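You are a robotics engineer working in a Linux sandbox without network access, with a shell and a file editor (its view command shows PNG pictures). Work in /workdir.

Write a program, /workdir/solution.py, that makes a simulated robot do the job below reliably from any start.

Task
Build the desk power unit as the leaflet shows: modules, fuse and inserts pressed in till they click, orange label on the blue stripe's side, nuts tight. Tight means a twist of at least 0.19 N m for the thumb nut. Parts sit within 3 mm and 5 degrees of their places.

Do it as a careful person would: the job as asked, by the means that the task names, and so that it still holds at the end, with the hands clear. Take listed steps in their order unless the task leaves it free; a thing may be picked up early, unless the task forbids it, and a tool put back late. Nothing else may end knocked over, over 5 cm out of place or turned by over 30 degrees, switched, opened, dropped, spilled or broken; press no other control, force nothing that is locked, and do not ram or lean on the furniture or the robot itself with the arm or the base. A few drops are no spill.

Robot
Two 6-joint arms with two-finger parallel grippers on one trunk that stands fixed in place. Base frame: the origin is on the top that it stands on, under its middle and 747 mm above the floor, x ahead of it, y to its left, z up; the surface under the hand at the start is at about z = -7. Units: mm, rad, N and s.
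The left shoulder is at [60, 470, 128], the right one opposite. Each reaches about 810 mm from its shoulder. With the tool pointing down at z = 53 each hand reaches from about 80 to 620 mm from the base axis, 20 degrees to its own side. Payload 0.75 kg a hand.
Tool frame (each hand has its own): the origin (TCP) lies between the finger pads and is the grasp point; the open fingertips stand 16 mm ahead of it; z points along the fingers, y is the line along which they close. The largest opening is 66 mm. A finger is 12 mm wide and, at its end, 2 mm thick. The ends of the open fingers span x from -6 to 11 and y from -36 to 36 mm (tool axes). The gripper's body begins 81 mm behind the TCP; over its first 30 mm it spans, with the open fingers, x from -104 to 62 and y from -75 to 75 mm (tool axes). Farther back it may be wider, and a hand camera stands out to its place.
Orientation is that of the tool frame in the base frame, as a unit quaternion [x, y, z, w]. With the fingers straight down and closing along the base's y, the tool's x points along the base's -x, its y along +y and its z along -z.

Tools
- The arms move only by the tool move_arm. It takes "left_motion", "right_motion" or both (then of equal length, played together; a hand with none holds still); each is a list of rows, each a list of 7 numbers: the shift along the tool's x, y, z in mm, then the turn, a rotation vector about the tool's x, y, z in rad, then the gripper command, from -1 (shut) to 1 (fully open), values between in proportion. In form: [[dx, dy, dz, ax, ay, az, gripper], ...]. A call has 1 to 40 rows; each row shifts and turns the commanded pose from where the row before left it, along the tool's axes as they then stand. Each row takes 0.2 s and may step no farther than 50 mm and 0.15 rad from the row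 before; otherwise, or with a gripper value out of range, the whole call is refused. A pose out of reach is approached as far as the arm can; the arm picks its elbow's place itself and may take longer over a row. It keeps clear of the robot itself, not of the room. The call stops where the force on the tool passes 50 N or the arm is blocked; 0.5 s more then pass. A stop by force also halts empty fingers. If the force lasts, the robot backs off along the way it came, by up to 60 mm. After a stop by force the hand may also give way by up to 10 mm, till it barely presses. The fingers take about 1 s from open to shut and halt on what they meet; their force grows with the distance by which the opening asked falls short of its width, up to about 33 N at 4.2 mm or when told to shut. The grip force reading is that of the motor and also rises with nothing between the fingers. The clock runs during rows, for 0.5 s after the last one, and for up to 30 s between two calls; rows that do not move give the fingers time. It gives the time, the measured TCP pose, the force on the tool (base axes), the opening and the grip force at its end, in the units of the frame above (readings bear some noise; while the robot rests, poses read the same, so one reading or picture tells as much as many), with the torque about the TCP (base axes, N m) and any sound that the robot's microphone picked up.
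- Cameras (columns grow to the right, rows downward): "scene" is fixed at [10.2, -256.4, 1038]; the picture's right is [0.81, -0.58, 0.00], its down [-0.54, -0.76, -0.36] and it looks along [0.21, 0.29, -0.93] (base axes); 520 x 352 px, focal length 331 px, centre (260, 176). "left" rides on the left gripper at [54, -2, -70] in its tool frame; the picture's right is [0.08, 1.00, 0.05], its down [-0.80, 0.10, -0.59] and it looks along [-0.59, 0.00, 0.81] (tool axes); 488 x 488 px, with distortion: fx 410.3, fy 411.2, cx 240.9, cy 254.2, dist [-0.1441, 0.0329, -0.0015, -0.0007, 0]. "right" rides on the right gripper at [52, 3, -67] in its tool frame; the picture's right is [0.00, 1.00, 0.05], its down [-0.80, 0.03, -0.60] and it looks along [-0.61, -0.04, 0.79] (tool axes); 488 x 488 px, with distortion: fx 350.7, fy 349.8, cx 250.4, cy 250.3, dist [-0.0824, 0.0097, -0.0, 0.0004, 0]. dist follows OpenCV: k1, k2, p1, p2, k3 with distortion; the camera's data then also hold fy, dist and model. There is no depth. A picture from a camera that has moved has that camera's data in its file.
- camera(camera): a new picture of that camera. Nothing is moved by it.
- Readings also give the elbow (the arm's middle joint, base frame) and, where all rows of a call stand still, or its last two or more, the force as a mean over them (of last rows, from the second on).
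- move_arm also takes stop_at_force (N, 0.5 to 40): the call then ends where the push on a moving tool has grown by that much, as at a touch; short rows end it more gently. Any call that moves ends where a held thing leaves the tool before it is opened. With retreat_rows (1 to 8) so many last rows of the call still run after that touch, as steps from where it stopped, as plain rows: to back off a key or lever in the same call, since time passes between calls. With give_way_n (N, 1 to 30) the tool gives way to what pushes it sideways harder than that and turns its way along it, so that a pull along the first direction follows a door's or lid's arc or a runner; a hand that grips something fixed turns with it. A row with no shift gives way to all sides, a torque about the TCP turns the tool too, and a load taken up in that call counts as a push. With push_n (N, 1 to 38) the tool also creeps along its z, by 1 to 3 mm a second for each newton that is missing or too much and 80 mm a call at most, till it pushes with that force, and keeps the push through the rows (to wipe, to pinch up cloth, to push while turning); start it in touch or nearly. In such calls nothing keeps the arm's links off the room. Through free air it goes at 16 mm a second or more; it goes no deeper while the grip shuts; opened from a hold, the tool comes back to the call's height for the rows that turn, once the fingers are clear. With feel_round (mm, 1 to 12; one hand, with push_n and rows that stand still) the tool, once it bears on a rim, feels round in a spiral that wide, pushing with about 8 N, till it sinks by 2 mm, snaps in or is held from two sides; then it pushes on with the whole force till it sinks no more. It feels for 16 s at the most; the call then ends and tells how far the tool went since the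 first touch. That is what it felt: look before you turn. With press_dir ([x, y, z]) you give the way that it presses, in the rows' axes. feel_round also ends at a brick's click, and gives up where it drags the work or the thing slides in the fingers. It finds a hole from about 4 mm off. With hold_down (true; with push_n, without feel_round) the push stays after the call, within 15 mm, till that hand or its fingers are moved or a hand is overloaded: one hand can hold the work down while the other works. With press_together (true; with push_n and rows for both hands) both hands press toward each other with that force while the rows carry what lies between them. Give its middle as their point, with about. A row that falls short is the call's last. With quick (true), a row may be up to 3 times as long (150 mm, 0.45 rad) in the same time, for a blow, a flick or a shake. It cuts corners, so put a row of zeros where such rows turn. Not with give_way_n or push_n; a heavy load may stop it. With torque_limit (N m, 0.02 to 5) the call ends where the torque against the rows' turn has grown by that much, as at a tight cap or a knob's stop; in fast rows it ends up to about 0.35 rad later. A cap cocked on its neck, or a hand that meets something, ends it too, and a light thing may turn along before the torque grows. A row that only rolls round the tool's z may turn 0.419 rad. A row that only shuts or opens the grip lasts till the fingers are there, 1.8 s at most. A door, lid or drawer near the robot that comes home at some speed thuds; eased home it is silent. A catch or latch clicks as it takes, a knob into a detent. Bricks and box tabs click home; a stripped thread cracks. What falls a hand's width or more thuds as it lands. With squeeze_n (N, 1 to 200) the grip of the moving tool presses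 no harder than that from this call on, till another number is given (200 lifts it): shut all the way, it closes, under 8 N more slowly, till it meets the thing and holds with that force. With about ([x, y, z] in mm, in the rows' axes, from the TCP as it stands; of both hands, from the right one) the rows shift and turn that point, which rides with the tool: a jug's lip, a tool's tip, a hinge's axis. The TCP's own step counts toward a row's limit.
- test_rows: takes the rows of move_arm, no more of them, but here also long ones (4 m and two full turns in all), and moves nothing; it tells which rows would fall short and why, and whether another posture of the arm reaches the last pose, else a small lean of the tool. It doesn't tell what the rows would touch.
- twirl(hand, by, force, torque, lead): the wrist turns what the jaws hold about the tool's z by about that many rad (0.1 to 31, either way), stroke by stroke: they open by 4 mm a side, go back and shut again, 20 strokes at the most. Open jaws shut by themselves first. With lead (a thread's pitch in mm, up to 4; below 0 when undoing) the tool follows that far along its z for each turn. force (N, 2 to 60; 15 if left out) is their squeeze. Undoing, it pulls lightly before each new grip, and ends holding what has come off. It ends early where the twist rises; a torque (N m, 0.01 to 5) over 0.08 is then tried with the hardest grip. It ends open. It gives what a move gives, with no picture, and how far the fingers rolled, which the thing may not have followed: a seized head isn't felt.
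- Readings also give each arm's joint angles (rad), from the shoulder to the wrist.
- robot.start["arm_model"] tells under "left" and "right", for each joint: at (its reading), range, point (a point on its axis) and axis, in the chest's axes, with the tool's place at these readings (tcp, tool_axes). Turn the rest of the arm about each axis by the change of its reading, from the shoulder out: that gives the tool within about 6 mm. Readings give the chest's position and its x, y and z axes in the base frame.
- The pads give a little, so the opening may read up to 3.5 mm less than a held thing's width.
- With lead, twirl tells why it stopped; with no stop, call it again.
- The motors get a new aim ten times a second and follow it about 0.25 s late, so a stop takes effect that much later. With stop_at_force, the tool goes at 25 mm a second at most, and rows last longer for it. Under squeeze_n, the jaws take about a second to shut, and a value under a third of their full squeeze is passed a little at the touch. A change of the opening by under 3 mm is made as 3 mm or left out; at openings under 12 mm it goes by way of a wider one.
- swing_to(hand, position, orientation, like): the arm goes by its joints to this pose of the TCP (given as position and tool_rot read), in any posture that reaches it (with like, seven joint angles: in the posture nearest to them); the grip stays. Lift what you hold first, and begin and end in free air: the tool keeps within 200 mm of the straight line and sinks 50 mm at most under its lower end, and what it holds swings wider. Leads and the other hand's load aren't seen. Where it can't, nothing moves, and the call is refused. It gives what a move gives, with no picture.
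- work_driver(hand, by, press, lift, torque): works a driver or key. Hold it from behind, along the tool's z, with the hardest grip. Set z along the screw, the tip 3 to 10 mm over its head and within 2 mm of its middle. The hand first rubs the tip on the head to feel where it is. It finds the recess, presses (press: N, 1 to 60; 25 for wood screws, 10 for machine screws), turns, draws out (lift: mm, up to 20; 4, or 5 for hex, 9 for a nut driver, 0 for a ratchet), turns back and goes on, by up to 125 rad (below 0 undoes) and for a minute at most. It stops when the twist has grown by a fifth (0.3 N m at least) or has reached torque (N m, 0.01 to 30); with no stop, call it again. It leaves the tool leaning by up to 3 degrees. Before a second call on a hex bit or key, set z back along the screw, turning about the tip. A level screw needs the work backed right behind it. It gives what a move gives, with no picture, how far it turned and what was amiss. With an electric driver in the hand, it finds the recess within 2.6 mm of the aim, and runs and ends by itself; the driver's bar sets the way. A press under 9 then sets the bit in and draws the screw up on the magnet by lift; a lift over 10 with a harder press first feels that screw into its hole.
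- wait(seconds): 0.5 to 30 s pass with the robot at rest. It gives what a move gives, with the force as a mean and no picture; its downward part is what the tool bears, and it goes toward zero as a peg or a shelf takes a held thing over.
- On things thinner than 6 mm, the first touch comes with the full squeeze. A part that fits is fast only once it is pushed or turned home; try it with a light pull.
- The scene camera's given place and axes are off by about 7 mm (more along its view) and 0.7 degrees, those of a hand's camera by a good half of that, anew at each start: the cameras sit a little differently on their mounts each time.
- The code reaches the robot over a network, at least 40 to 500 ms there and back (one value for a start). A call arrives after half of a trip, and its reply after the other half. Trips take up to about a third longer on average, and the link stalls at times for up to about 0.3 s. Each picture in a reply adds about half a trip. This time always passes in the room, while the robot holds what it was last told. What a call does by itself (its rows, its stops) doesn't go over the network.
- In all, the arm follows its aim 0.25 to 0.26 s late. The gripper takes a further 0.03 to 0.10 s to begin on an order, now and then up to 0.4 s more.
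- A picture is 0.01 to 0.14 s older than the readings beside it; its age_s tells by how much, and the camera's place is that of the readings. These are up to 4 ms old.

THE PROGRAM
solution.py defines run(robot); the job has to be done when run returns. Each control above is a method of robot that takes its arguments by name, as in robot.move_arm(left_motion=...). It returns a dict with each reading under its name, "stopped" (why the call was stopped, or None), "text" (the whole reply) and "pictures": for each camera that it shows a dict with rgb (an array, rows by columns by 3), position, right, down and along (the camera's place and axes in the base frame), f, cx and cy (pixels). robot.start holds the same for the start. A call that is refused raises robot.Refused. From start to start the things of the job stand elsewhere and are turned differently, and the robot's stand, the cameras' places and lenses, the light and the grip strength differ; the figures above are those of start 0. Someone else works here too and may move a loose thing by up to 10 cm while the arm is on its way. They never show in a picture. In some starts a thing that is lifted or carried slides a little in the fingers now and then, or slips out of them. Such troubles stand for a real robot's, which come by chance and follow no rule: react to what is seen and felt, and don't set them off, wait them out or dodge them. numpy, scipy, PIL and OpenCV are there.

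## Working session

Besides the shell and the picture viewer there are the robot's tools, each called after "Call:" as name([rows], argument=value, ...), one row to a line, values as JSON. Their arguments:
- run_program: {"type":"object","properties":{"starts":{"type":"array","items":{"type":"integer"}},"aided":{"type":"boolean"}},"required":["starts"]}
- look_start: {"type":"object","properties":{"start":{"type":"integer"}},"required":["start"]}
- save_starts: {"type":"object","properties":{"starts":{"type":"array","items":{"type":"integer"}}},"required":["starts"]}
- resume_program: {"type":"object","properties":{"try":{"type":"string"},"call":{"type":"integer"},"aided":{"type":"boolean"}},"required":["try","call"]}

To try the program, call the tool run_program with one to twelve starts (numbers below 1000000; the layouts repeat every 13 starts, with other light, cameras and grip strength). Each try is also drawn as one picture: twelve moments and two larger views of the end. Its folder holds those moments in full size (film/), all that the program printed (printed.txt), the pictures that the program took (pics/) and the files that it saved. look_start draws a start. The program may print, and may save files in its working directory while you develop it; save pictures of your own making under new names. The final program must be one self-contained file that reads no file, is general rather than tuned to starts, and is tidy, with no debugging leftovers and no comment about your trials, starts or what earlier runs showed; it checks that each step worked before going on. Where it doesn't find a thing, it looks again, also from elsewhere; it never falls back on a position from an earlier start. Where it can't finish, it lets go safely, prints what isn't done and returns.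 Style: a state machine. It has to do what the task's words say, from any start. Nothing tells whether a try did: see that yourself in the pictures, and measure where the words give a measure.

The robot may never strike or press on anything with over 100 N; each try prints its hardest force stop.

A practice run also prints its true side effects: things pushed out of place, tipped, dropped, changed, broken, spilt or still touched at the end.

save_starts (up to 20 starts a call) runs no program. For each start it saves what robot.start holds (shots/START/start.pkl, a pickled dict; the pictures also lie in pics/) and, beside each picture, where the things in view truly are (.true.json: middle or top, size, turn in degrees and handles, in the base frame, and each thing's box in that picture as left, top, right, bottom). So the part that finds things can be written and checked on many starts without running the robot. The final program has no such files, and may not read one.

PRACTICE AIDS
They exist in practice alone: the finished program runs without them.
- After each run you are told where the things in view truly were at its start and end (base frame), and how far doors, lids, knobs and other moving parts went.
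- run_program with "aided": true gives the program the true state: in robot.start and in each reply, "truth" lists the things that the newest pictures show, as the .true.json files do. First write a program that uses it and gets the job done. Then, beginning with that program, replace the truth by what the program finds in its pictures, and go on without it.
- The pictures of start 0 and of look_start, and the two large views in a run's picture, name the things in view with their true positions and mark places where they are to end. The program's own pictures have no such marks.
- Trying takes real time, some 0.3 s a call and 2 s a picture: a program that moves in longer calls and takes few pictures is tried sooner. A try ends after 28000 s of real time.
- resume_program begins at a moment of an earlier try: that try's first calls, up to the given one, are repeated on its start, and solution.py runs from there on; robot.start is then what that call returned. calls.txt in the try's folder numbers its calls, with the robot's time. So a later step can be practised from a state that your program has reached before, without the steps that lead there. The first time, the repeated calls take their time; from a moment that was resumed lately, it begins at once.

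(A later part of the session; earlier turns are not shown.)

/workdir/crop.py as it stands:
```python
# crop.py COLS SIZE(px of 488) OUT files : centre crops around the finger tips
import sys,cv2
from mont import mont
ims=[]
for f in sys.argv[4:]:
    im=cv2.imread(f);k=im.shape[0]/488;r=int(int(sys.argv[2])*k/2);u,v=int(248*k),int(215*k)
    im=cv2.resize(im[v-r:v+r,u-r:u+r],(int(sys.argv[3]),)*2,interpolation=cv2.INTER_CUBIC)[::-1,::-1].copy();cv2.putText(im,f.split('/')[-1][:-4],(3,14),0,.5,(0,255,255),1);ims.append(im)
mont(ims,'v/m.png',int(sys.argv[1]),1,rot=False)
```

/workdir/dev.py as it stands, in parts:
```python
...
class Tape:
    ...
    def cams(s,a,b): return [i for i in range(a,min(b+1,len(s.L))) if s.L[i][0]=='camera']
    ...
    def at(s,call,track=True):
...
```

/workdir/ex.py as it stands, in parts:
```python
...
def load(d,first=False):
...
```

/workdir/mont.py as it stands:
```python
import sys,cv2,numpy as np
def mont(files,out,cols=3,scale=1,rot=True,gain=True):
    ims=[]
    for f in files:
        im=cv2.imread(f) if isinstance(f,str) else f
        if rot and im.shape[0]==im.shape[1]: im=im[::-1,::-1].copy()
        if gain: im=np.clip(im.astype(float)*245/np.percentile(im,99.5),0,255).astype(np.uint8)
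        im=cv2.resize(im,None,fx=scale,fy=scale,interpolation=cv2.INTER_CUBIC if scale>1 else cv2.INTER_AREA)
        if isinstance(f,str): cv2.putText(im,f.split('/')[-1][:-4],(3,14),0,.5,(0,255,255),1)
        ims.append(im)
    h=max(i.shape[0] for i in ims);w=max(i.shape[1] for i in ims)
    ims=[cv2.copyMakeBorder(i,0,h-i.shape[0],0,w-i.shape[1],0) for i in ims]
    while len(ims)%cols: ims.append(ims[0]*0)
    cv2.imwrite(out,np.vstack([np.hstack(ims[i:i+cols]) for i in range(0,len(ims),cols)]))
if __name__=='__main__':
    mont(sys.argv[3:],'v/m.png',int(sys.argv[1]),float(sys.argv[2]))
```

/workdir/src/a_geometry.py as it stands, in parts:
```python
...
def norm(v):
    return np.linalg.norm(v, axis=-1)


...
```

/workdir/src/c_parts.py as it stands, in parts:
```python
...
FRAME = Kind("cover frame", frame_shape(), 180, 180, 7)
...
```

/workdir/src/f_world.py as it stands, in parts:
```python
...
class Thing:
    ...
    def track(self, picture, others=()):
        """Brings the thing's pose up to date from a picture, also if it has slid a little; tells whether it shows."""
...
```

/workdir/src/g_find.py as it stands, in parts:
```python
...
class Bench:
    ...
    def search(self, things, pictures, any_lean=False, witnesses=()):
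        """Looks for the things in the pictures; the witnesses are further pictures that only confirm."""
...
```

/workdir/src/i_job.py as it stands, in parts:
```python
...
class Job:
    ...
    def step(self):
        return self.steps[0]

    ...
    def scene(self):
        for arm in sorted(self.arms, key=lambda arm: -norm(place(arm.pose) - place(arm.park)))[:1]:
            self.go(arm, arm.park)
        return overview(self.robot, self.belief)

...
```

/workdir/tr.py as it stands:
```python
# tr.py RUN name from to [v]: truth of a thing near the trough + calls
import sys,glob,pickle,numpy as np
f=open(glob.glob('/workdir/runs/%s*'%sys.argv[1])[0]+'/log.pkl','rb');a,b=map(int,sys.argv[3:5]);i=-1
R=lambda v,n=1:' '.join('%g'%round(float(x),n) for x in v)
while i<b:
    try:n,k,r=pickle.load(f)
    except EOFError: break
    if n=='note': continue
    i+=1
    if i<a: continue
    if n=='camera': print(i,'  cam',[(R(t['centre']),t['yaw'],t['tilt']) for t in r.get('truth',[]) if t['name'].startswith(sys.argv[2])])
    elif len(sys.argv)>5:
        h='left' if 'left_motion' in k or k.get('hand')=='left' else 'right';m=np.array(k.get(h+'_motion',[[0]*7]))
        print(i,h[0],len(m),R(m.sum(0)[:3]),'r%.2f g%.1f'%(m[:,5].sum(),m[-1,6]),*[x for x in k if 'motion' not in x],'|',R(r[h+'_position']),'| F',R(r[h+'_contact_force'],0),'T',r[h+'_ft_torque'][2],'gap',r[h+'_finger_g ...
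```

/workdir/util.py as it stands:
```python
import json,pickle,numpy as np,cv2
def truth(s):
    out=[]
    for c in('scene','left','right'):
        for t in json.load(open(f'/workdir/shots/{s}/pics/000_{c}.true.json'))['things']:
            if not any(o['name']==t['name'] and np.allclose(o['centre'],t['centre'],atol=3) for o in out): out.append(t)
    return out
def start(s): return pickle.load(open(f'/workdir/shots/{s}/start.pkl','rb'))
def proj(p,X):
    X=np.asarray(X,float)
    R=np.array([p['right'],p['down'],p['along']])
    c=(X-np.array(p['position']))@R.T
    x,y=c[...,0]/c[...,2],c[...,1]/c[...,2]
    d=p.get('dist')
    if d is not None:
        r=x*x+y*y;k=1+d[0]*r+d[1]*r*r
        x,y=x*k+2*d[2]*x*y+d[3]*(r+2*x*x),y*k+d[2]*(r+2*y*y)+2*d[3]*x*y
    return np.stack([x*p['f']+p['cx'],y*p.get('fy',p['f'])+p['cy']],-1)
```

View /workdir/v/m.png

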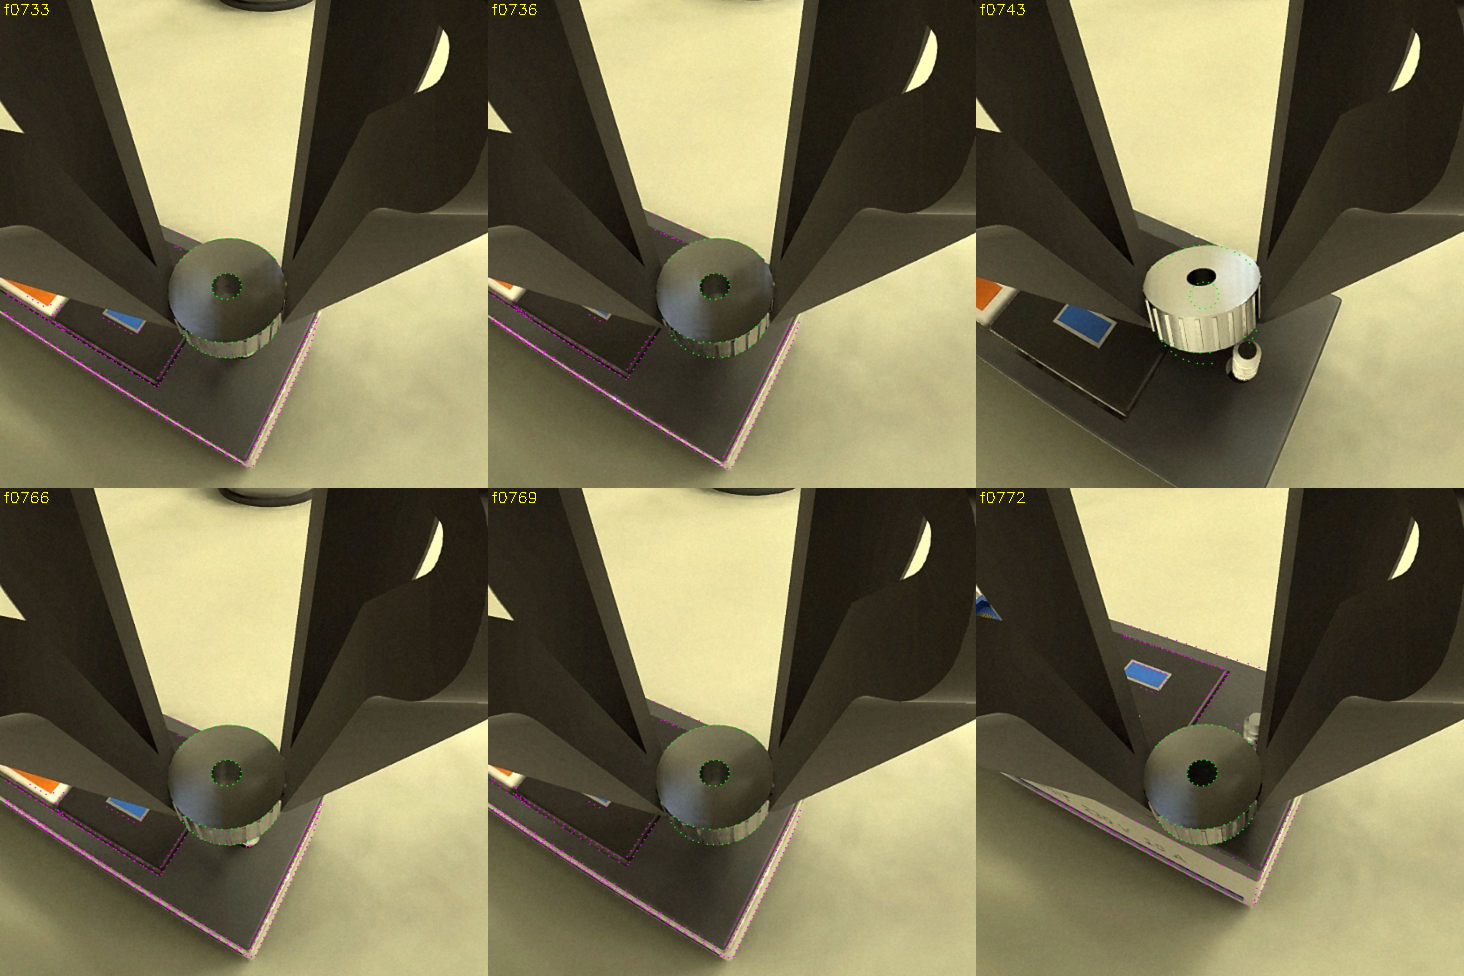

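```bash
cd /workdir && python s.py 026 all > v/all.txt; for k in thum netw fusec cove; do echo "-- $k"; grep "^$k" v/all.txt | sed -E 's/ t[0-9]+//; s/ (PRE|TIG|snap|c-?0|c-?1)//g' | cut -c1-150; done
```

```text
-- thum
thumn@690 r15/5.7 REL l0/2.0 d9 i6 c6 q0.52
thumn@856 r30/4.9 d13 f5 c5 q0.55
thumn@589 l15/7.1 d12 f5 c4 q0.55
thumn@700 r15/2.7 d9 i8 c5 q0.47
thumn@610 l0/2.0 d14 f7 c6 [715  7 : the held thing left the tool] [745  19 : the held thing left the tool] q0.54
thumn@766 r0/2.0 d12 f6 c7 q0.53
thumn@541 r15/3.6 d8 c7 q0.51
thumn@702 r0/5.0 REL l0/2.0 d13 BAD#743thu
thumn@1115 
thumn@570 l0/2.0 d7 c7 q0.51
thumn@682 r-0/2.0 d13 f7 c6 q0.56
thumn@527 l0/2.0 d13 f6 c6 q0.66
thumn@649 r-0/2.0 d13 f6 c7 q0.45
thumn@580 r30/4.9 d10 i6 c5 q0.56
thumn@696 l0/2.0 d13 f5 c5 q0.51
thumn@560 l-0/2.0 d9 i8 c6 q0.70
thumn@687 r0/2.2 d12 f6 c6 q0.59
thumn@514 l-0/2.0 d13 f6 c6 q0.52
thumn@631 r0/2.7 d7 c6 q0.64
thumn@651 l15/5.0 d11 i7 c7 q0.46
thumn@811 r-0/2.0 d8 c8 q0.61
-- netw
netwi@379 r-4/11.1 REL r-40/7.8 d15 f-1 q0.56
netwi@436 r-40/12.4 d16 f-0 q0.64
netwi@352 r4/12.2 REL r-40/9.2 d13 i3 q0.67
netwi@408 l5/12.1 REL r-40/9.0 d14 i3 q0.66
netwi@390 r4/10.9 REL r-40/7.8 d10 i3 q0.71
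netwi@443 r-40/9.3 d15 f2 q0.67
netwi@318 l-4/15.4 REL l-40/7.8 d17 f2 c2 q0.60
netwi@378 r-10/11.3 REL l-40/8.0 d12 i5 q0.68
netwi@357 r40/12.0 REL r0/2.0 r-0/2.0 d15 f-1 q0.47
netwi@424 r-5/10.9 r4/15.8 r12/17.3 [436  7 : the force on the tool passed its limit at 50 N ]
netwi@281 r15/17.8 REL r-40/7.8 d18 f10 i3 q0.70
netwi@345 l-4/10.9 REL r-40/7.8 d16 f2 q0.69
netwi@364 l-40/11.7 BAD#369net l-41/11.7 BAD#372net HUN l-40/8.3 d18 f1 q0.69
netwi@414 r-11/12.1 REL l-40/8.6 d18 f2 q0.68
netwi@310 r-43/9.5 d18 f13 i13 i12 d18 f10 i10 i9 d18 f4 q0.69
netwi@387 r-41/8.1 [393   ["right hand out of reach, approached as far as the arm can: r] d16 f16 d17 f10 i7 i1 q0.68
netwi@335 r-42/8.7 d16 f1 q0.71
netwi@383 r-39/10.2 d12 i3 q0.67
netwi@411 r-15/20.6 REL r-40/8.4 d18 f3 c2 q0.69
netwi@477 r-42/9.0 d13 i4 q0.71
-- fusec
fusec@480 l-46/8.6 l-46/6.8 d19 f15 i23 d14 i18
fusec@474 r1/11.7 REL r-46/8.6 d20 f13 i12 i7 c5 q0.49
fusec@492 r-0/12.6 r-1/13.4 REL r-46/8.6 d16 f10 i9 i9 c6 q0.65
fusec@448 r-45/9.8 d19 f11 i4 c6 q0.64
fusec@496 r-46/9.7 d19 f2 q0.66
fusec@407 r2/12.1 REL l-46/8.7 d14 i12 i5 c4 q0.65
fusec@469 r-1/11.7 REL r-46/8.6 d20 f9 i7 i6 c5 q0.60
fusec@449 r-15/17.1 r-17/19.0 REL r-46/9.0 d17 f9 i7 i6 c5 q0.64
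fusec@424 r-46/9.6 d19 f11 i6 c4 q0.65
fusec@525 r-0/11.7 r1/12.1 REL r-46/8.6 d15 i7 i6 c5 [596  7 : the force on the tool passed its limit at 51 N ] c6 q0.46
-- cove
covef@646 l15/2.7 d20 i4 i1 q0.71
covef@546 r0/2.0 d19 i1 q0.63
covef@564 l-0/2.0 d26 f2 i1 q0.70
covef@499 l0/3.4 d26 f1 q0.70
covef@530 l-0/2.0 d26 f2 q0.73
covef@472 r-0/5.1 d25 f25 d24 f0 q0.74
covef@537 l0/2.0 d25 f20 i2 q0.44
covef@523 l-0/2.0 d20 i3 i2 q0.73
covef@476 l0/3.3 d22 f1 q0.73
covef@615 r0/2.0 d20 i3 i1 q0.68
```

```bash
cd /workdir && for d in runs/026_*; do awk -v d=${d##*start} '/^== /{k=$3 $4} /^  (down|felt) /{if(k=="thumbnut") print d, $0}' $d/out.txt; done
```

```text
40   down h8.9 [ 0.3  0.4  9.3 -0.1 -0.   0.2] 
40   down h13.1 [-2.9  0.8 13.7 -1.7  1.1 -0.2] 
40   felt h4.7 [-0.2 -0.1  4.9 -1.3  0.7 -1.7] 
42   down h12.5 [ 1.5  1.5 12.7 -0.7 -1.  -0.1] 
42   felt h5.1 [ 0.1  0.   5.2  0.1 -1.4 -0.5] 
42   down h9.4 [-0.9 -0.4  9.5 -0.7 -0.1 -0.4] 
43   down h14.0 [ 0.7 -3.3 13.3 -1.   0.3  0. ] 
43   felt h6.7 [ 0.8  0.9  6.4 -0.4  0.7  0.2] 
43   down h11.9 [ 0.  -0.7 11.3 -0.2  0.5  0. ] 
43   felt h5.6 [-0.6 -0.4  5.3  0.3  0.2  1. ] 
44   down h8.5 [ 0.1 -0.8  8.7  0.9 -0.1  0.1] 
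44   down h12.9 [-1.4  2.1 13.   0.2  1.  -0. ] 
44   down h12.8 [-2.5  2.3 12.9  0.9  0.5 -0. ] 
44   felt h0.2 [-18.4   3.    0.2   0.6   0.1  -1.1] 
45   down h7.3 [ 0.3  0.3  7.1 -0.3 -1.2  0.2] 
45   down h13.0 [-1.9 -0.7 12.5 -1.1  0.   0.2] 
45   felt h6.7 [-0.   0.5  6.4 -0.9  0.7  0.8] 
46   down h12.8 [ 1.8 -1.3 13.1 -0.6  0.4  0.1] 
46   felt h6.0 [-0.3  0.7  6.2 -0.8  0.  -0.2] 
46   down h12.9 [-2.   0.3 13.3 -0.8  1.2 -0.2] 
46   felt h5.9 [ 0.9  1.1  6.1 -0.6  1.5 -0.4] 
47   down h10.2 [ 0.4  0.5  9.7 -0.4  1.4 -0. ] 
47   down h12.9 [ 4.5  0.8 12.3 -0.4 -2.1 -0.6] 
47   felt h5.3 [-0.4 -0.3  5.1 -0.3  0.8 -0.6] 
48   down h9.4 [-0.  -0.2 10.2 -0.8  0.   0.1] 
48   down h12.3 [ 0.7 -1.5 13.1 -0.6 -0.4  0.1] 
48   felt h5.9 [-0.1  1.2  6.4 -1.1 -0.3  0.9] 
49   down h13.4 [ 0.2  1.2 13.5 -0.7 -0.6 -0.2] 
49   felt h6.5 [-0.3 -0.2  6.6 -0.2 -0.4 -0.2] 
49   down h7.0 [ 0.9 -0.   7.  -0.2  0.  -0.2] 
50   down h10.9 [-0.6  0.9 11.9 -0.1  0.1 -0.1] 
50   down h8.4 [ 1.3 -0.3  9.1 -0.2  0.2 -0.2] 
```

```bash
cd /workdir && grep -A3 '^fusec@480' v/all.txt | cut -c1-400; awk '/== choose fuse carrier/{n++} /== choose cover/{n=0} n>=1' runs/026_start40/out.txt | grep -v 'socket tr' | head -75 | cut -c1-130; python tr.py 026_start40 'fuse c' 486 575 | awk 'NR%1==0' | cut -c1-60 | paste - - -
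```

```text
fusec@480 t854 l-46/8.6 l-46/6.8 d19 f15 i23 d14 i18
    !!the left hand did not get where it was sent l-46/6.8 BAD#553fus
    !!the fuse carrier sits badly in the fingers BAD#556fus l-46/8.8 l-46/10.7 BAD#573fus
    !!the fuse carrier sits badly in the fingers BAD#576fus l-46/12.6 l45/17.9 REL l-46/8.6 d15 i13 i7 c5 PRE snap c1 q0.38
== choose fuse carrier call 480 t854 cpu70
== plan fuse carrier call 480 t854 cpu70
  leg left pitch -46 cost 8.6 [ 93.3 249.6  13.1] sq 6 
== inspect fuse carrier call 480 t854 cpu73
   id | fuse carrier | 1.25@85,251 y-175 l76  | 1.24@81,250 y-175 l91  | 1.19@100,242 y-173 l91 
   #484 fuse carr q0.80 c1.00 x0.8 n23  
== plan fuse carrier call 484 t868 cpu74
  leg left pitch -46 cost 6.8 [ 97.4 251.7  14.2] sq 6 
== inspect fuse carrier call 484 t868 cpu76
   id | fuse carrier | 1.28@85,251 y-175 l76  | 1.25@81,249 y-175 l91  | 1.25@82,250 y175 l76 
   #486 fuse carr q0.81 c1.00 x0.6 n23  
== pick fuse carrier call 486 t873 cpu77
   #488 fuse carr q0.72 c1.00 x2.6 n25  
gap 15.8 16.910862248151194 [-0.4  0.4  1.2 -0.  -0.   0. ]
   #495 fuse carr q0.76 c0.77 x1.0 n12  
== bring fuse carrier call 495 t887 cpu77
== enter fuse carrier call 498 t897 cpu77
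   #499 fuse carr q0.77 c1.00 x1.2 n12  
   #501 fuse carr q0.78 c1.00 x0.1 n12  
   #506 fuse carr q0.78 c1.00 x0.1 n12  
  down h19.3 [ 0.  -0.3 20.1 -0.3  1.2  0.1] 
   #513 fuse carr q0.48 c1.00 x1.4 n12  
  felt h15.2 [-2.9  1.5 15.8 -0.2  1.3  3.2] 
   #515 fuse carr q0.65 c0.98 x2.7 n12  
  in h23.2 [-4.7  3.3 24.1 -0.3 -0.7 -0.7] 
   #517 fuse carr q0.65 c0.95 x0.2 n12  
   #519 fuse carr q0.63 c1.00 x0.6 n12  
   #524 fuse carr q0.38 c1.00 x0.3 n12  
  down h14.2 [ 21.1 -11.1  14.8  -0.8  -1.5   1.2] 
   #531 fuse carr q0.39 c0.50 x1.4 n12  
  in h18.4 [15.7 -9.4 19.2 -1.1  1.8  2.8] 
   #533 fuse carr q0.41 c0.50 x1.1 n12  
TROUBLE the left hand did not get where it was sent
== recover fuse carrier call 534 t965 cpu80
   #537 fuse carr q0.38 c0.48 x0.7 n11  
== plan fuse carrier call 542 t988 cpu82
  leg left pitch -46 cost 6.8 [100.6 252.7  14. ] sq 6 
== inspect fuse carrier call 542 t988 cpu84
   id | fuse carrier | 0.98@85,251 y-175 l76  | 0.96@76,248 y-175 l76  | 0.95@74,248 y-175 l91 
   #545 fuse carr q0.62 c0.80 x1.1 n19  
== pick fuse carrier call 545 t999 cpu85
   #547 fuse carr q0.44 c1.00 x1.1 n25  
gap 16.1 16.912266605546076 [-0.5 -0.6  1.2 -0.  -0.   0. ]
   #553 fuse carr q0.49 c0.00 x3.1 n19  BAD
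TROUBLE the fuse carrier sits badly in the fingers
== recover fuse carrier call 553 t1011 cpu86
   #556 fuse carr q0.47 c0.00 x2.9 n19  BAD
== plan fuse carrier call 561 t1027 cpu87
  leg left pitch -46 cost 8.8 [100.6 252.7  13.8] sq 6 
== inspect fuse carrier call 561 t1027 cpu89
   id | fuse carrier | 0.98@81,249 y-175 l91  | 0.98@85,251 y-175 l76  | 0.95@100,242 y169 l91 
   #564 fuse carr q0.64 c0.84 x0.6 n24  
== plan fuse carrier call 564 t1038 cpu91
  leg left pitch -46 cost 10.7 [ 96.5 249.6  12.3] sq 6 
== inspect fuse carrier call 564 t1038 cpu93
   id | fuse carrier | 0.99@80,249 y-175 l91  | 0.98@82,249 y-175 l76  | 0.98@81,249 y-175 l91 
   #566 fuse carr q0.65 c0.81 x0.9 n27  
== pick fuse carrier call 566 t1043 cpu94
   #568 fuse carr q0.45 c0.94 x0.7 n28  
gap 16.1 16.945799924408288 [-0.  -0.1  0.   0.  -0.   0. ]
   #573 fuse carr q0.51 c0.00 x3.3 n17  BAD
TROUBLE the fuse carrier sits badly in the fingers
== recover fuse carrier call 573 t1054 cpu95
   #576 fuse carr q0.54 c0.00 x3.2 n20  BAD
== plan fuse carrier call 581 t1070 cpu96
  leg left pitch -46 cost 12.6 [ 95.7 250.5  12.4] sq 6 
== inspect fuse carrier call 581 t1070 cpu98
   id | fuse carrier | 1.10@90,248 y15 l180  | 1.02@80,249 y-175 l91  | 0.97@81,249 y-175 l91 
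   #584 fuse carr q0.72 c0.90 x1.3 n36  
== plan fuse carrier call 584 t1080 cpu99
  leg left pitch 45 cost 17.9 [ 80.9 245.1   5. ] sq None (array([340., 345.]), np.float64(4.1887902047863905), 91, 0)
== inspect fuse carrier call 584 t1080 cpu117
   id | fuse carrier | 1.02@90,248 y15 l180  | 0.75 | 0.67@78,240 y-151 l76 
   #586 fuse carr q0.76 c0.50 x1.6 n23  
== pick fuse carrier call 586 t1102 cpu117
486   cam [('76 247 4', 6.0, 91)]	488   cam [('76 247 4', 6.0, 91)]	495   cam [('77 247 26', -68.0, 91)]
497   cam [('438 81 82', 84.0, 10)]	499   cam [('445 79 73', 86.0, 10)]	501   cam [('443 81 67', 85.0, 10)]
506   cam [('443 80 67', 85.0, 8)]	513   cam [('443 83 65', 93.0, 37)]	515   cam [('441 80 62', 94.0, 50)]
517   cam [('441 80 62', 94.0, 50)]	519   cam [('441 80 62', 94.0, 52)]	524   cam [('441 79 62', 96.0, 55)]
531   cam [('462 101 58', 156.0, 87)]	533   cam [('461 101 58', 161.0, 88)]	537   cam [('77 243 31', -3.0, 165)]
542   cam [('76 246 11', -4.0, 180)]	545   cam [('76 246 11', -4.0, 180)]	547   cam [('76 246 11', -4.0, 180)]
553   cam [('75 246 34', -4.0, 180)]	556   cam [('85 248 32', -4.0, 179)]	561   cam []
564   cam []	566   cam []	568   cam []
573   cam [('83 249 34', -4.0, 180)]		
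```

```bash
cd /workdir && d=runs/026_start40; python tr.py 026_start40 'fuse c' 506 534 v | cut -c1-170;  python crop.py 5 220 380 $d/f0488.jpg $d/f0495.jpg $d/f0506.jpg $d/f0513.jpg $d/f0515.jpg $d/f0524.jpg $d/f0531.jpg $d/f0537.jpg $d/f0547.jpg $d/f0553.jpg
```

```text
506   cam [('443 80 67', 85.0, 8)]
507 l 5 -0.6 -0.9 -1.2 r-0.00 g-1.0 | 443.9 90.7 88.3 | F 5 -4 -3 T 0.04 gap 15.8  
508 l 6 2.1 0.1 -1.3 r0.01 g-1.0 | 444.6 89.7 91.9 | F 9 -6 -1 T -0.12 gap 15.8  
509 l 6 -1.4 0.6 1.3 r-0.00 g-1.0 | 444.8 89.5 91.8 | F 10 -7 -1 T -0.17 gap 15.8  
510 l 7 -1.6 0.8 1.2 r-0.01 g-1.0 | 443 91.2 88.3 | F 8 -5 -2 T -0.03 gap 15.8  
511 l 12 -10 -0.4 16 r-0.01 g-1.0 | 444.1 90.4 88.3 | F 1 1 7 T -0.14 gap 15.8  
512 l 2 -0 0 0 r0.00 g-1.0 push_n feel_round press_dir | 443.2 87.7 83.8 | F 6 -2 7 T -0.15 gap 15.8  
513   cam [('443 83 65', 93.0, 37)]
514 l 8 -5.8 -4.1 6.8 r0.05 g-1.0 | 441.7 83.1 80.4 | F -7 4 8 T 0.13 gap 16.1  
515   cam [('441 80 62', 94.0, 50)]
516 l 7 7.7 -0.1 -12.3 r0.01 g-1.0 | 441.6 83 80.3 | F 1 -3 1 T 0.17 gap 16.1  
517   cam [('441 80 62', 94.0, 50)]
518 l 10 -13.1 -2.4 11.4 r-0.03 g-1.0 | 441.5 82.9 79.7 | F 2 -5 10 T -0.11 gap 16.1  
519   cam [('441 80 62', 94.0, 52)]
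520 l 6 -4.4 -3.8 -0.8 r-0.01 g-1.0 | 441.5 82.2 78.6 | F 2 -5 13 T -0.15 gap 16.1  
521 l 6 -4.6 -3.4 -2 r-0.00 g-1.0 | 441.4 82.3 78.5 | F 3 -8 12 T -0.18 gap 16.1  
522 l 5 -4.5 -3.4 -2.1 r-0.01 g-1.0 | 441.4 82.3 78.5 | F 3 -8 12 T -0.13 gap 16.1  
523 l 5 -4.5 -3.3 -2.1 r-0.01 g-1.0 | 441.3 82.3 78.5 | F -4 -6 10 T 0.06 gap 16.1  
524   cam [('441 79 62', 96.0, 55)]
525 l 5 -4.4 -3.6 -2.1 r-0.01 g-1.0 | 442.4 84 78.3 | F -0 -9 13 T 0.06 gap 16.1  
526 l 6 -3.5 -2.8 -1.2 r-0.01 g-1.0 | 442.9 84.5 78 | F 0 -9 13 T -0.04 gap 16.1  
527 l 5 -2.2 -2.1 -1.1 r0.02 g-1.0 | 443.3 85 77.9 | F -2 -10 13 T 0.0 gap 16.1  
528 l 5 -1.7 -1.6 -0.9 r0.00 g-1.0 | 458.6 105.3 70.6 | F -3 -3 9 T 0.01 gap 16.1  
529 l 6 -0.5 0 1.9 r-0.00 g-1.0 | 458.7 105.3 70.6 | F -2 -3 10 T -0.12 gap 16.1  
530 l 12 11.2 12.7 21.2 r0.01 g-1.0 | 461.2 102.5 69 | F -3 6 21 T -0.23 gap 16.1  
531   cam [('462 101 58', 156.0, 87)]
532 l 9 13.1 -1.3 -17.1 r0.01 g-1.0 | 460.8 102.5 69.1 | F -1 0 2 T 0.01 gap 16.1  
533   cam [('461 101 58', 161.0, 88)]
534 l 15 5.3 10.8 19 r0.01 g-1.0 | 461.4 102.3 69.2 | F -7 12 13 T 0.12 gap 16.1  
```

View /workdir/v/m.png

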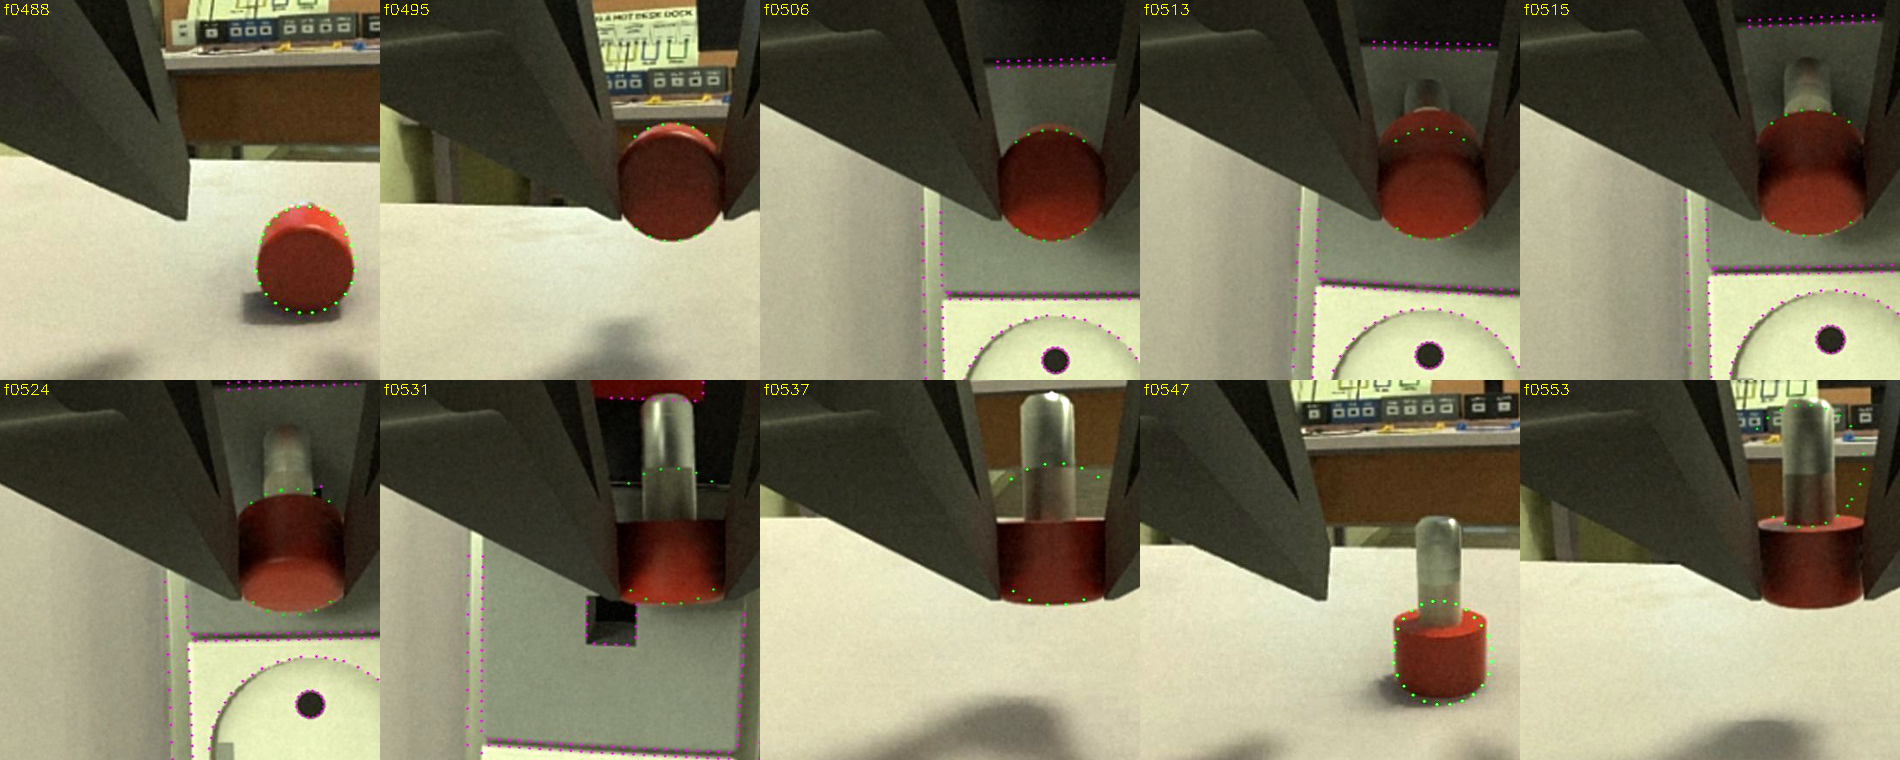

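```bash
cd /workdir
cat > t1.py <<'E'
import glob,pickle,json,collections
for d in sorted(glob.glob('runs/026_*')):
    f=open(d+'/log.pkl','rb');out=[];i=-1
    st={}
    for l in open(d+'/out.txt'):
        w=l.split()
        if w and w[0]=='==' and 'carrier' in l: st[int(w[w.index('call')+1])]=w[1]
    while 1:
        try:n,k,r=pickle.load(f)
        except EOFError:break
        i+=1
        for t in r.get('truth',[]):
            if t['name']=='fuse carrier' and min(st)<=i<=max(st): out.append(str(t['tilt']))
        if st.get(i) in('pick','relay','enter','check','inspect'): out.append(st[i][0].upper())
    print(d[-2:],' '.join(out)[:150])
c=collections.Counter()
for p in glob.glob('shots/*/pics/*scene.true.json')+glob.glob('shots/*/*scene.true.json'):
    J=json.load(open(p));J=J if isinstance(J,list) else J.get('things',J)
    for t in J: c[t['name'],t.get('tilt')]+=1
print(sorted(c.items()))
E
python t1.py
```

```text
40 91 I 91 91 91 91 I 91 91 P 91 91 91 91 91 91 91 91 91 10 10 10 E 10 10 10 9 9 9 8 8 9 9 8 9 8 37 37 50 50 50 50 52 52 55 55 55 55 55 56 57 57 76 76 87
42 91 I 91 91 91 P 91 91 91 91 91 91 91 R 91 90 90 90 90 91 91 I 91 91 91 P 91 91 91 91 91 91 91 91 91 3 3 1 E 1 1 1 1 1 1 2 2 2 2 2 2 2 3 3 1 1 0 0 0 0 
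43 I 76 I 76 76 P 76 76 76 76 76 76 76 76 R 92 92 92 91 91 I 91 91 91 P 91 91 91 91 91 91 91 91 91 92 1 1 0 E 0 0 0 1 0 0 0 0 1 1 1 1 1 1 1 1 1 1 1 1 1 C
44 91 I 91 91 91 91 P 91 91 91 91 91 91 91 91 1 1 2 E 2 1 1 1 2 2 1 1 1 1 2 9 9 1 1 1 1 C 1 1 1 1 1 1 1 1 1 1 1 3 0 0 0 0 C
45 91 I 91 91 91 P 91 91 91 91 91 91 91 91 3 3 2 E 2 1 1 1 1 1 2 2 1 2 2 1 2 1 1 0 0 C
46 91 I 91 91 91 91 P 91 91 91 91 91 91 91 91 91 R 91 89 88 88 89 91 91 I 91 91 91 91 91 P 91 91 91 91 91 91 91 91 91 91 1 1 2 E 2 2 2 2 2 1 1 1 1 1 1 1 
47 91 I 91 91 91 91 P 91 91 91 91 91 91 91 R 92 92 91 91 91 I 91 91 91 P 91 91 91 91 91 91 91 92 92 92 2 2 2 E 2 2 2 2 2 1 2 2 2 2 2 2 3 3 3 1 1 1 1 1 1 
48 76 I 76 76 76 I 76 76 P 76 76 76 76 76 76 76 76 76 R 76 92 91 91 91 91 91 I 91 91 91 P 91 91 91 91 91 91 91 91 91 91 1 1 1 E 1 1 1 1 1 2 2 2 2 3 3 3 1
49 91 I 91 91 91 P 91 91 91 91 91 91 91 91 2 1 1 1 E 1 1 1 1 1 2 2 2 2 3 3 3 3 4 4 1 1 1 1 C 1 1 1 1 1 1 1 1 1 1 1 0 0 0 0 C
50 76 I 76 76 76 I 76 76 P 76 76 76 76 76 76 76 75 75 R 76 91 90 90 90 91 91 I 91 91 91 P 91 91 91 91 91 91 91 91 91 91 2 2 1 E 1 1 1 1 2 2 2 2 2 2 2 2 2
[(('charger module', 0), 37), (('cover frame', 0), 40), (('data module', 0), 40), (('fuse carrier', 76), 4), (('fuse carrier', 91), 36), (('fuse module', 0), 40), (('leaflet', 0), 39), (('network insert', 85), 79), (('number one tile', 0), 1), (('number zero tile', 0), 1), (('parts holder', 0), 30), (('parts holder', 90), 5), (('parts holder', 180), 4), (('socket module', 0), 76), (('socket trough', 0), 40), (('switch module', 0), 39), (('thumb nut', 0), 78), (('two-way radio', 0), 2), (('two-way radio', 90), 6)]
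```

```bash
cd /workdir && cat > t_slide.py <<'E'
# in-hand movement between pick and first look over the seat
from dev import *
import sys,glob
for d in sorted(glob.glob('runs/%s*'%sys.argv[1])):
    T=Tape(d[5:]);out=[]
    for n,_,p in T.states:
        if p.endswith('enter.pkl'):
            c=T.cams(n+1,n+5)
            j,pic=T.at(c[0],False)
            if j.step.kind is FRAME and T.L[c[0]][1]['camera']!=j.part.holder.name: j,pic=T.at(c[1],False)
            a=j.belief.x[j.part.slots].copy();ok=j.part.track(pic,j.bench.things);b=j.belief.x[j.part.slots]
            out.append('%s %.1f/%.0f>%.1f/%.0f'%(j.step.kind.name[:2],norm(a[:3]),a[4]*57.3,norm((b-a)[:3]),(b-a)[4]*57.3))
    print(d[-2:],' | '.join(out));del T
E
python t_slide.py 026
```

```text
40 sw 0.5/-0>0.1/0 | fu 0.9/1>0.1/-0 | so 0.2/1>0.2/-0 | so 0.2/1>0.1/-0 | da 0.5/-0>0.1/0 | ch 1.0/-0>0.3/-1 | ne 0.4/-0>0.3/0 | ne 0.4/0>2.6/-1 | fu 1.4/-0>5.1/-0 | fu 0.2/-0>0.0/-0 | co 0.1/-0>0.0/-0 | th 0.2/0>0.0/0 | th 0.4/-0>0.1/0
42 sw 1.0/1>0.2/-0 | fu 1.0/-1>0.1/-0 | so 0.1/1>3.5/2 | so 0.2/1>0.2/-0 | da 0.2/0>1.8/3 | ch 0.8/0>0.1/0 | ne 0.2/-0>0.4/0 | ne 2.0/-1>0.3/-0 | fu 0.9/-0>0.3/0 | co 0.0/-0>0.0/0 | th 0.5/0>0.1/-0 | th 0.5/1>0.1/0
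43 sw 0.4/0>0.0/-0 | fu 0.2/1>0.0/-0 | so 0.2/-0>0.1/0 | so 0.4/1>0.1/-0 | da 0.9/0>0.1/-0 | ch 0.0/0>0.1/0 | ne 0.4/-0>0.2/0 | ne 0.4/-0>0.1/-0 | fu 3.3/2>0.6/0 | co 0.2/-0>0.0/0 | th 0.4/0>0.1/0 | th 0.2/1>0.0/0
44 sw 0.6/0>0.6/-1 | fu 0.7/1>0.1/0 | so 0.0/-0>0.0/0 | so 1.4/-0>0.0/-0 | da 0.4/0>0.1/-0 | ch 0.5/-0>0.1/0 | ne 0.6/1>0.1/-0 | ne 0.7/0>0.2/-0 | fu 0.4/-0>0.1/-0 | co 0.7/-0>0.1/0 | th 0.6/1>0.1/-0 | th 0.1/0>0.1/0 | th 0.1/1>0.1/0
45 sw 0.3/0>0.0/-0 | fu 0.6/1>0.2/0 | so 0.0/1>0.0/-0 | so 0.4/-0>0.1/1 | da 0.6/-0>0.0/-0 | ch 1.5/-1>0.1/-0 | ne 1.7/2>0.1/0 | ne 0.4/-0>0.2/0 | fu 0.3/-0>0.1/-0 | co 0.2/-0>0.5/0 | th 0.7/1>0.1/0 | th 0.4/1>0.1/-0
46 sw 0.7/-0>0.1/-0 | fu 0.8/-1>0.1/-0 | so 0.4/2>0.2/-0 | so 0.4/1>0.2/-0 | da 0.3/1>0.0/0 | ch 0.9/-1>0.1/-0 | ne 0.3/-0>0.2/0 | ne 0.6/-0>0.1/-0 | fu 0.4/-0>0.1/-0 | co 0.8/0>0.1/0 | th 0.2/1>0.1/0 | th 0.8/1>0.0/-0
47 sw 0.3/-0>0.7/-1 | fu 1.4/1>0.1/-0 | so 0.3/0>0.1/0 | so 0.5/0>3.1/0 | da 0.6/1>0.1/-1 | ch 1.1/0>0.1/-0 | ne 1.1/1>0.1/-0 | ne 3.1/9>0.4/0 | fu 0.1/-0>0.1/-0 | co 0.1/-0>0.0/0 | th 0.3/0>0.1/0 | th 0.5/1>0.0/0
48 sw 0.3/-0>0.0/-0 | fu 0.3/-0>0.2/-0 | so 0.7/0>0.1/-0 | so 0.7/1>0.1/-0 | da 0.6/0>0.1/0 | ch 1.0/0>0.0/0 | ne 0.5/-0>2.4/-7 | ne 0.8/-0>2.3/-9 | fu 0.7/0>0.1/-0 | co 0.3/-0>0.1/-0 | th 0.2/0>0.1/-0 | th 0.8/1>0.1/-0
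49 sw 1.8/-0>0.1/0 | fu 0.7/0>1.1/1 | so 0.7/0>0.1/0 | so 0.5/0>0.1/0 | da 0.1/0>0.0/-0 | ch 1.1/0>0.0/-0 | ne 0.1/0>0.2/0 | ne 0.8/-0>0.2/-0 | fu 0.3/0>0.0/-0 | co 0.4/-0>0.2/-0 | th 0.5/1>0.0/-0 | th 0.4/-0>0.0/0
50 sw 0.9/-0>0.1/-0 | fu 0.5/2>0.9/-2 | so 1.0/0>0.0/0 | so 0.5/1>0.2/-0 | da 0.2/-0>0.0/0 | ch 0.7/0>0.1/0 | ne 0.4/1>0.3/0 | ne 1.7/4>1.3/4 | fu 0.6/-0>1.2/0 | co 0.2/-0>0.0/0 | th 0.5/1>0.0/-0 | th 0.3/0>0.1/0
```

```bash
cd /workdir && d=runs/026_start48; awk '/== choose network/{n++} /== choose fuse c/{n=0} n>=1' $d/out.txt | grep -v 'socket tr' | head -24 | cut -c1-130; python tr.py 026_start48 net 318 338 | cut -c1-90; awk '/== choose network/{n++} /== choose fuse c/{n=0} n>=1' runs/026_start47/out.txt | grep -v 'socket tr' | head -20 | cut -c1-150;python tr.py 026_start47 net 364 380 | cut -c1-90
```

```text
== choose network insert call 310 t623 cpu45
== plan network insert call 310 t623 cpu45
  leg right pitch -43 cost 9.5 [ 435.9 -270.1   13.5] sq 0 
== inspect network insert call 310 t623 cpu47
   id | network insert | 1.23@419,-264 y165 l85 {0: 12.4, 90: 9.1, 180: 11.8, 270: 9.6} | 1.14@422,-261 y150 l85  | 0.82@422,-261 
   #313 network i q0.70 c1.00 x1.8 n50  
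== pick network insert call 313 t630 cpu48
   #315 network i q0.78 c1.00 x1.5 n86 {0: 18.6, 90: 12.2, 180: 16.1, 270: 13.0} 
gap 19.1 19.843782537285886 [-1.   0.2  0.4 -0.  -0.   0. ]
   #320 network i q0.73 c1.00 x0.9 n78  
== bring network insert call 320 t643 cpu49
== enter network insert call 324 t656 cpu49
   #325 network i q0.75 c1.00 x1.1 n80  
   #327 network i q0.77 c1.00 x0.7 n80  
   #329 network i q0.70 c1.00 x0.8 n80  
  down h17.8 [-1.6  1.6 19.2 -0.4  1.3 -0.3] 
   ! 331 stopped in row 2 (right hand): it sank and bears again, or is held from two sides; the commanded pose is now the measured
   #332 network i q0.69 c1.00 x0.5 n72  
  felt h13.1 [ 4.  -0.5 14.1 -0.2  1.2 -0.2] 
   #334 network i q0.69 c1.00 x0.3 n72  
  in h13.1 [ 3.9 -0.4 14.1 -0.1  1.1 -0.2] 
   #336 network i q0.71 c1.00 x1.4 n72  
  in h11.7 [ 3.   0.1 12.6  0.6  1.1 -0.2] 
   #338 network i q0.71 c1.00 x0.5 n70  
320   cam [('159 -336 4', -35.0, 85), ('428 -261 24', 151.0, 85)]
323   cam [('159 -336 4', -35.0, 85), ('372 -73 104', -94.0, 1)]
325   cam [('159 -336 4', -35.0, 85), ('370 -73 82', -93.0, 1)]
327   cam [('159 -336 4', -35.0, 85), ('371 -73 68', -93.0, 7)]
329   cam [('159 -336 4', -35.0, 85), ('371 -72 68', -93.0, 8)]
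332   cam [('159 -336 4', -35.0, 85), ('372 -76 61', -93.0, 9)]
334   cam [('159 -336 4', -35.0, 85), ('375 -71 61', -93.0, 8)]
336   cam [('159 -336 4', -35.0, 85), ('379 -64 60', -93.0, 6)]
338   cam [('159 -336 4', -35.0, 85), ('377 -66 58', -93.0, 5)]
== choose network insert call 364 t812 cpu56
== plan network insert call 364 t812 cpu56
  leg left pitch -40 cost 11.7 [403.1 -92.5  10.8] sq 0 
== inspect network insert call 364 t812 cpu59
   id | network insert | 1.29@401,-106 y-85 l85 {0: 14.4, 90: 9.3, 180: 12.5, 270: 9.3} | 1.27@402,-105 y-85 l85  | 0.88@402,-105 y94 l85 
   #367 network i q0.79 c0.94 x0.5 n61  
== pick network insert call 367 t820 cpu60
   #369 network i q0.12 c0.00 x1.4 n93 {0: 14.4, 90: 9.3, 180: 12.5, 270: 9.3} BAD
== plan network insert call 370 t828 cpu60
  leg left pitch -41 cost 11.7 [403.1 -92.5  10.8] sq 0 
== inspect network insert call 370 t828 cpu63
   id | network insert | 0.75 | 0.00@401,-106 y-85 l85 
   #372 network i q0.06 c0.00 x0.5 n62  BAD
== plan network insert call 372 t833 cpu63
== hunt network insert call 372 t833 cpu63
   id | network insert | 1.26@416,-30 y-85 l85 {0: 7.0, 90: 5.5, 180: 6.6, 270: 5.4} | 0.97@416,-37 y180 l180  | 0.92@423,-45 y-90 l0 
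   #378 network i q0.75 c1.00 x0.6 n25  
== plan network insert call 378 t848 cpu66
  leg left pitch -40 cost 8.3 [415.7 -20.6  11.5] sq 0 
== inspect network insert call 378 t848 cpu68
364   cam [('407 -105 -2', -87.0, 85), ('460 -291 -2', 17.0, 85)]
367   cam [('407 -105 -2', -87.0, 85), ('460 -291 -2', 17.0, 85)]
369   cam [('417 -33 -2', -89.0, 85), ('460 -291 -2', 17.0, 85)]
372   cam [('417 -33 -2', -89.0, 85), ('460 -291 -2', 17.0, 85)]
376   cam [('417 -33 -2', -89.0, 85), ('460 -291 -2', 17.0, 85)]
378   cam [('417 -33 -2', -89.0, 85), ('460 -291 -2', 17.0, 85)]
```

```bash
cd /workdir && d=runs/026_start48; awk '/== choose network/{n++} /== choose fuse c/{n=0} n>=2' $d/out.txt | grep  'network i q' | head -6 | cut -c1-130; python crop.py 4 170 480 $d/f0320.jpg $d/f0325.jpg $d/f0327.jpg $d/f0332.jpg
```

```text
   #390 network i q0.78 c0.97 x1.9 n62  
   #392 network i q0.80 c1.00 x2.0 n85 {0: 20.7, 90: 13.6, 180: 17.2, 270: 13.4} 
   #398 network i q0.79 c1.00 x0.6 n74  
   #402 network i q0.68 c1.00 x1.4 n81  
   #404 network i q0.69 c1.00 x1.1 n80  
   #409 network i q0.74 c1.00 x1.8 n77  
```

View /workdir/v/m.png

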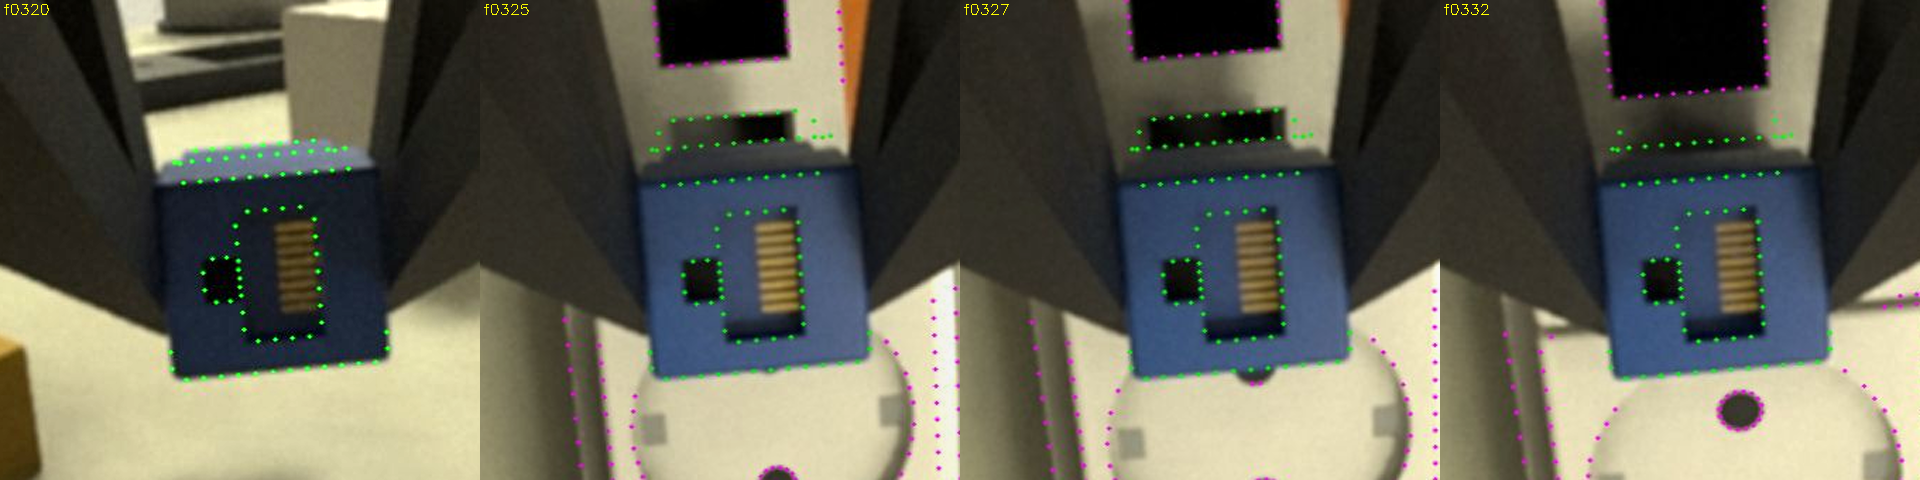

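```bash
cd /workdir && cat > t2.py <<'E'
import glob,re,sys
for d in sorted(glob.glob('runs/%s*'%sys.argv[1])):
    st=None;qs=[];
    def fl():
        if qs and max(q for q,_ in qs)-min(q for q,_ in qs)>.16: print(d[-2:],kind,qs[0][1],' '.join('%.0f'%(q*100) for q,_ in qs)[:120])
    for l in open(d+'/out.txt'):
        w=l.split()
        if w and w[0]=='==':
            fl();qs=[];st=w[1];kind=w[2][:4]+w[3][:1]
        elif st=='enter' and w[0][0]=='#' and 'socket tr' not in l:
            m=re.search(r' q([\d.]+)',l)
            if m: qs.append((float(m[1]),w[0]))
E
python t2.py 026; grep -h '^\(swit\|fusem\|sock\|data\|char\)' v/all.txt | sed -E 's/^[^ ]+ t[0-9]+//; s/ [lr]-?[0-9]+\/[0-9.]+//g; s/ q0.*//; s/ REL//g; s/ BAD[^ ]*//g; s/ HUN//g; s/-0/0/g; s/\b([difc])-?[01]\b/\10/g' | sort | uniq -c | sort -rn | head -40
```

```text
40 fusec #499 77 78 78 48 65 65 63 38 39 41
42 covef #564 80 69 80 71 79 72 72 74 63 73
43 fusem #112 57 62 64 78
43 covef #582 86 88 86 86 85 84 89 82 84 70 82 70
44 fusem #125 74 69 70 86
44 covef #518 88 81 88 76 88 81 87 77 84 70
44 thumn #733 83 79 79 32
45 fusem #123 53 54 54 78
47 covef #555 81 83 78 82 78 81 77 72 80 84 77 66
47 thumn #596 72 69 67 84
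50 thumn #670 72 76 65 60
      7  d25 i0 c0 PRE snap c0
      6  d24 i0 c0 PRE snap c0
      5  d28 f0 c0 PRE snap c0
      4  d27 f0 c0 PRE snap c0
      4  d24 i2 c0 PRE snap c0
      3  d25 i2 c0 PRE snap c0
      2  d29 f2 c2 PRE snap c0
      2  d28 f2 c0 PRE snap c0
      2  d23 i2 c0 PRE snap c0
      1  d30 f6 i0 c0 PRE snap c0
      1  d30 f28 d24 i3 c2 PRE snap c0
      1  d30 f0 c0 PRE snap c0
      1  d29 f2 c0 PRE snap c0
      1  d28 snap f0 c0
      1  d28 f2 c2 PRE snap c0
      1  d28 f17 i2 c2 PRE snap c0
      1  d28 f16 i0 c0 PRE snap c0
      1  d28 f12 i2 c0 PRE snap c0
      1  d28 f0 c2 PRE snap c0
      1  d27 snap f0 c0
      1  d27 f0 c2 PRE snap c0
      1  d26 i3 c0 PRE snap c0
      1  d26 i2 c2 PRE snap c0
      1  d26 i0 c0 PRE snap c0
      1  d24 snap i0 c0
      1  d24 i4 i4 c0 PRE snap c0
      1  d24 i3 i3 c0 PRE snap c0
      1  d24 i3 i0 c2 PRE snap c0
      1  d24 i2 c2 PRE snap c0
      1  d23 i3 c0 PRE snap c0
      1  d23 i0 c0 PRE snap c0
      1  d22 i4 i3 c0 PRE snap c0
      1  [301   ["right hand out of reach, approached as far as the arm can: r]
      1  [200   ["right hand out of reach, approached as far as the arm can: r]
```

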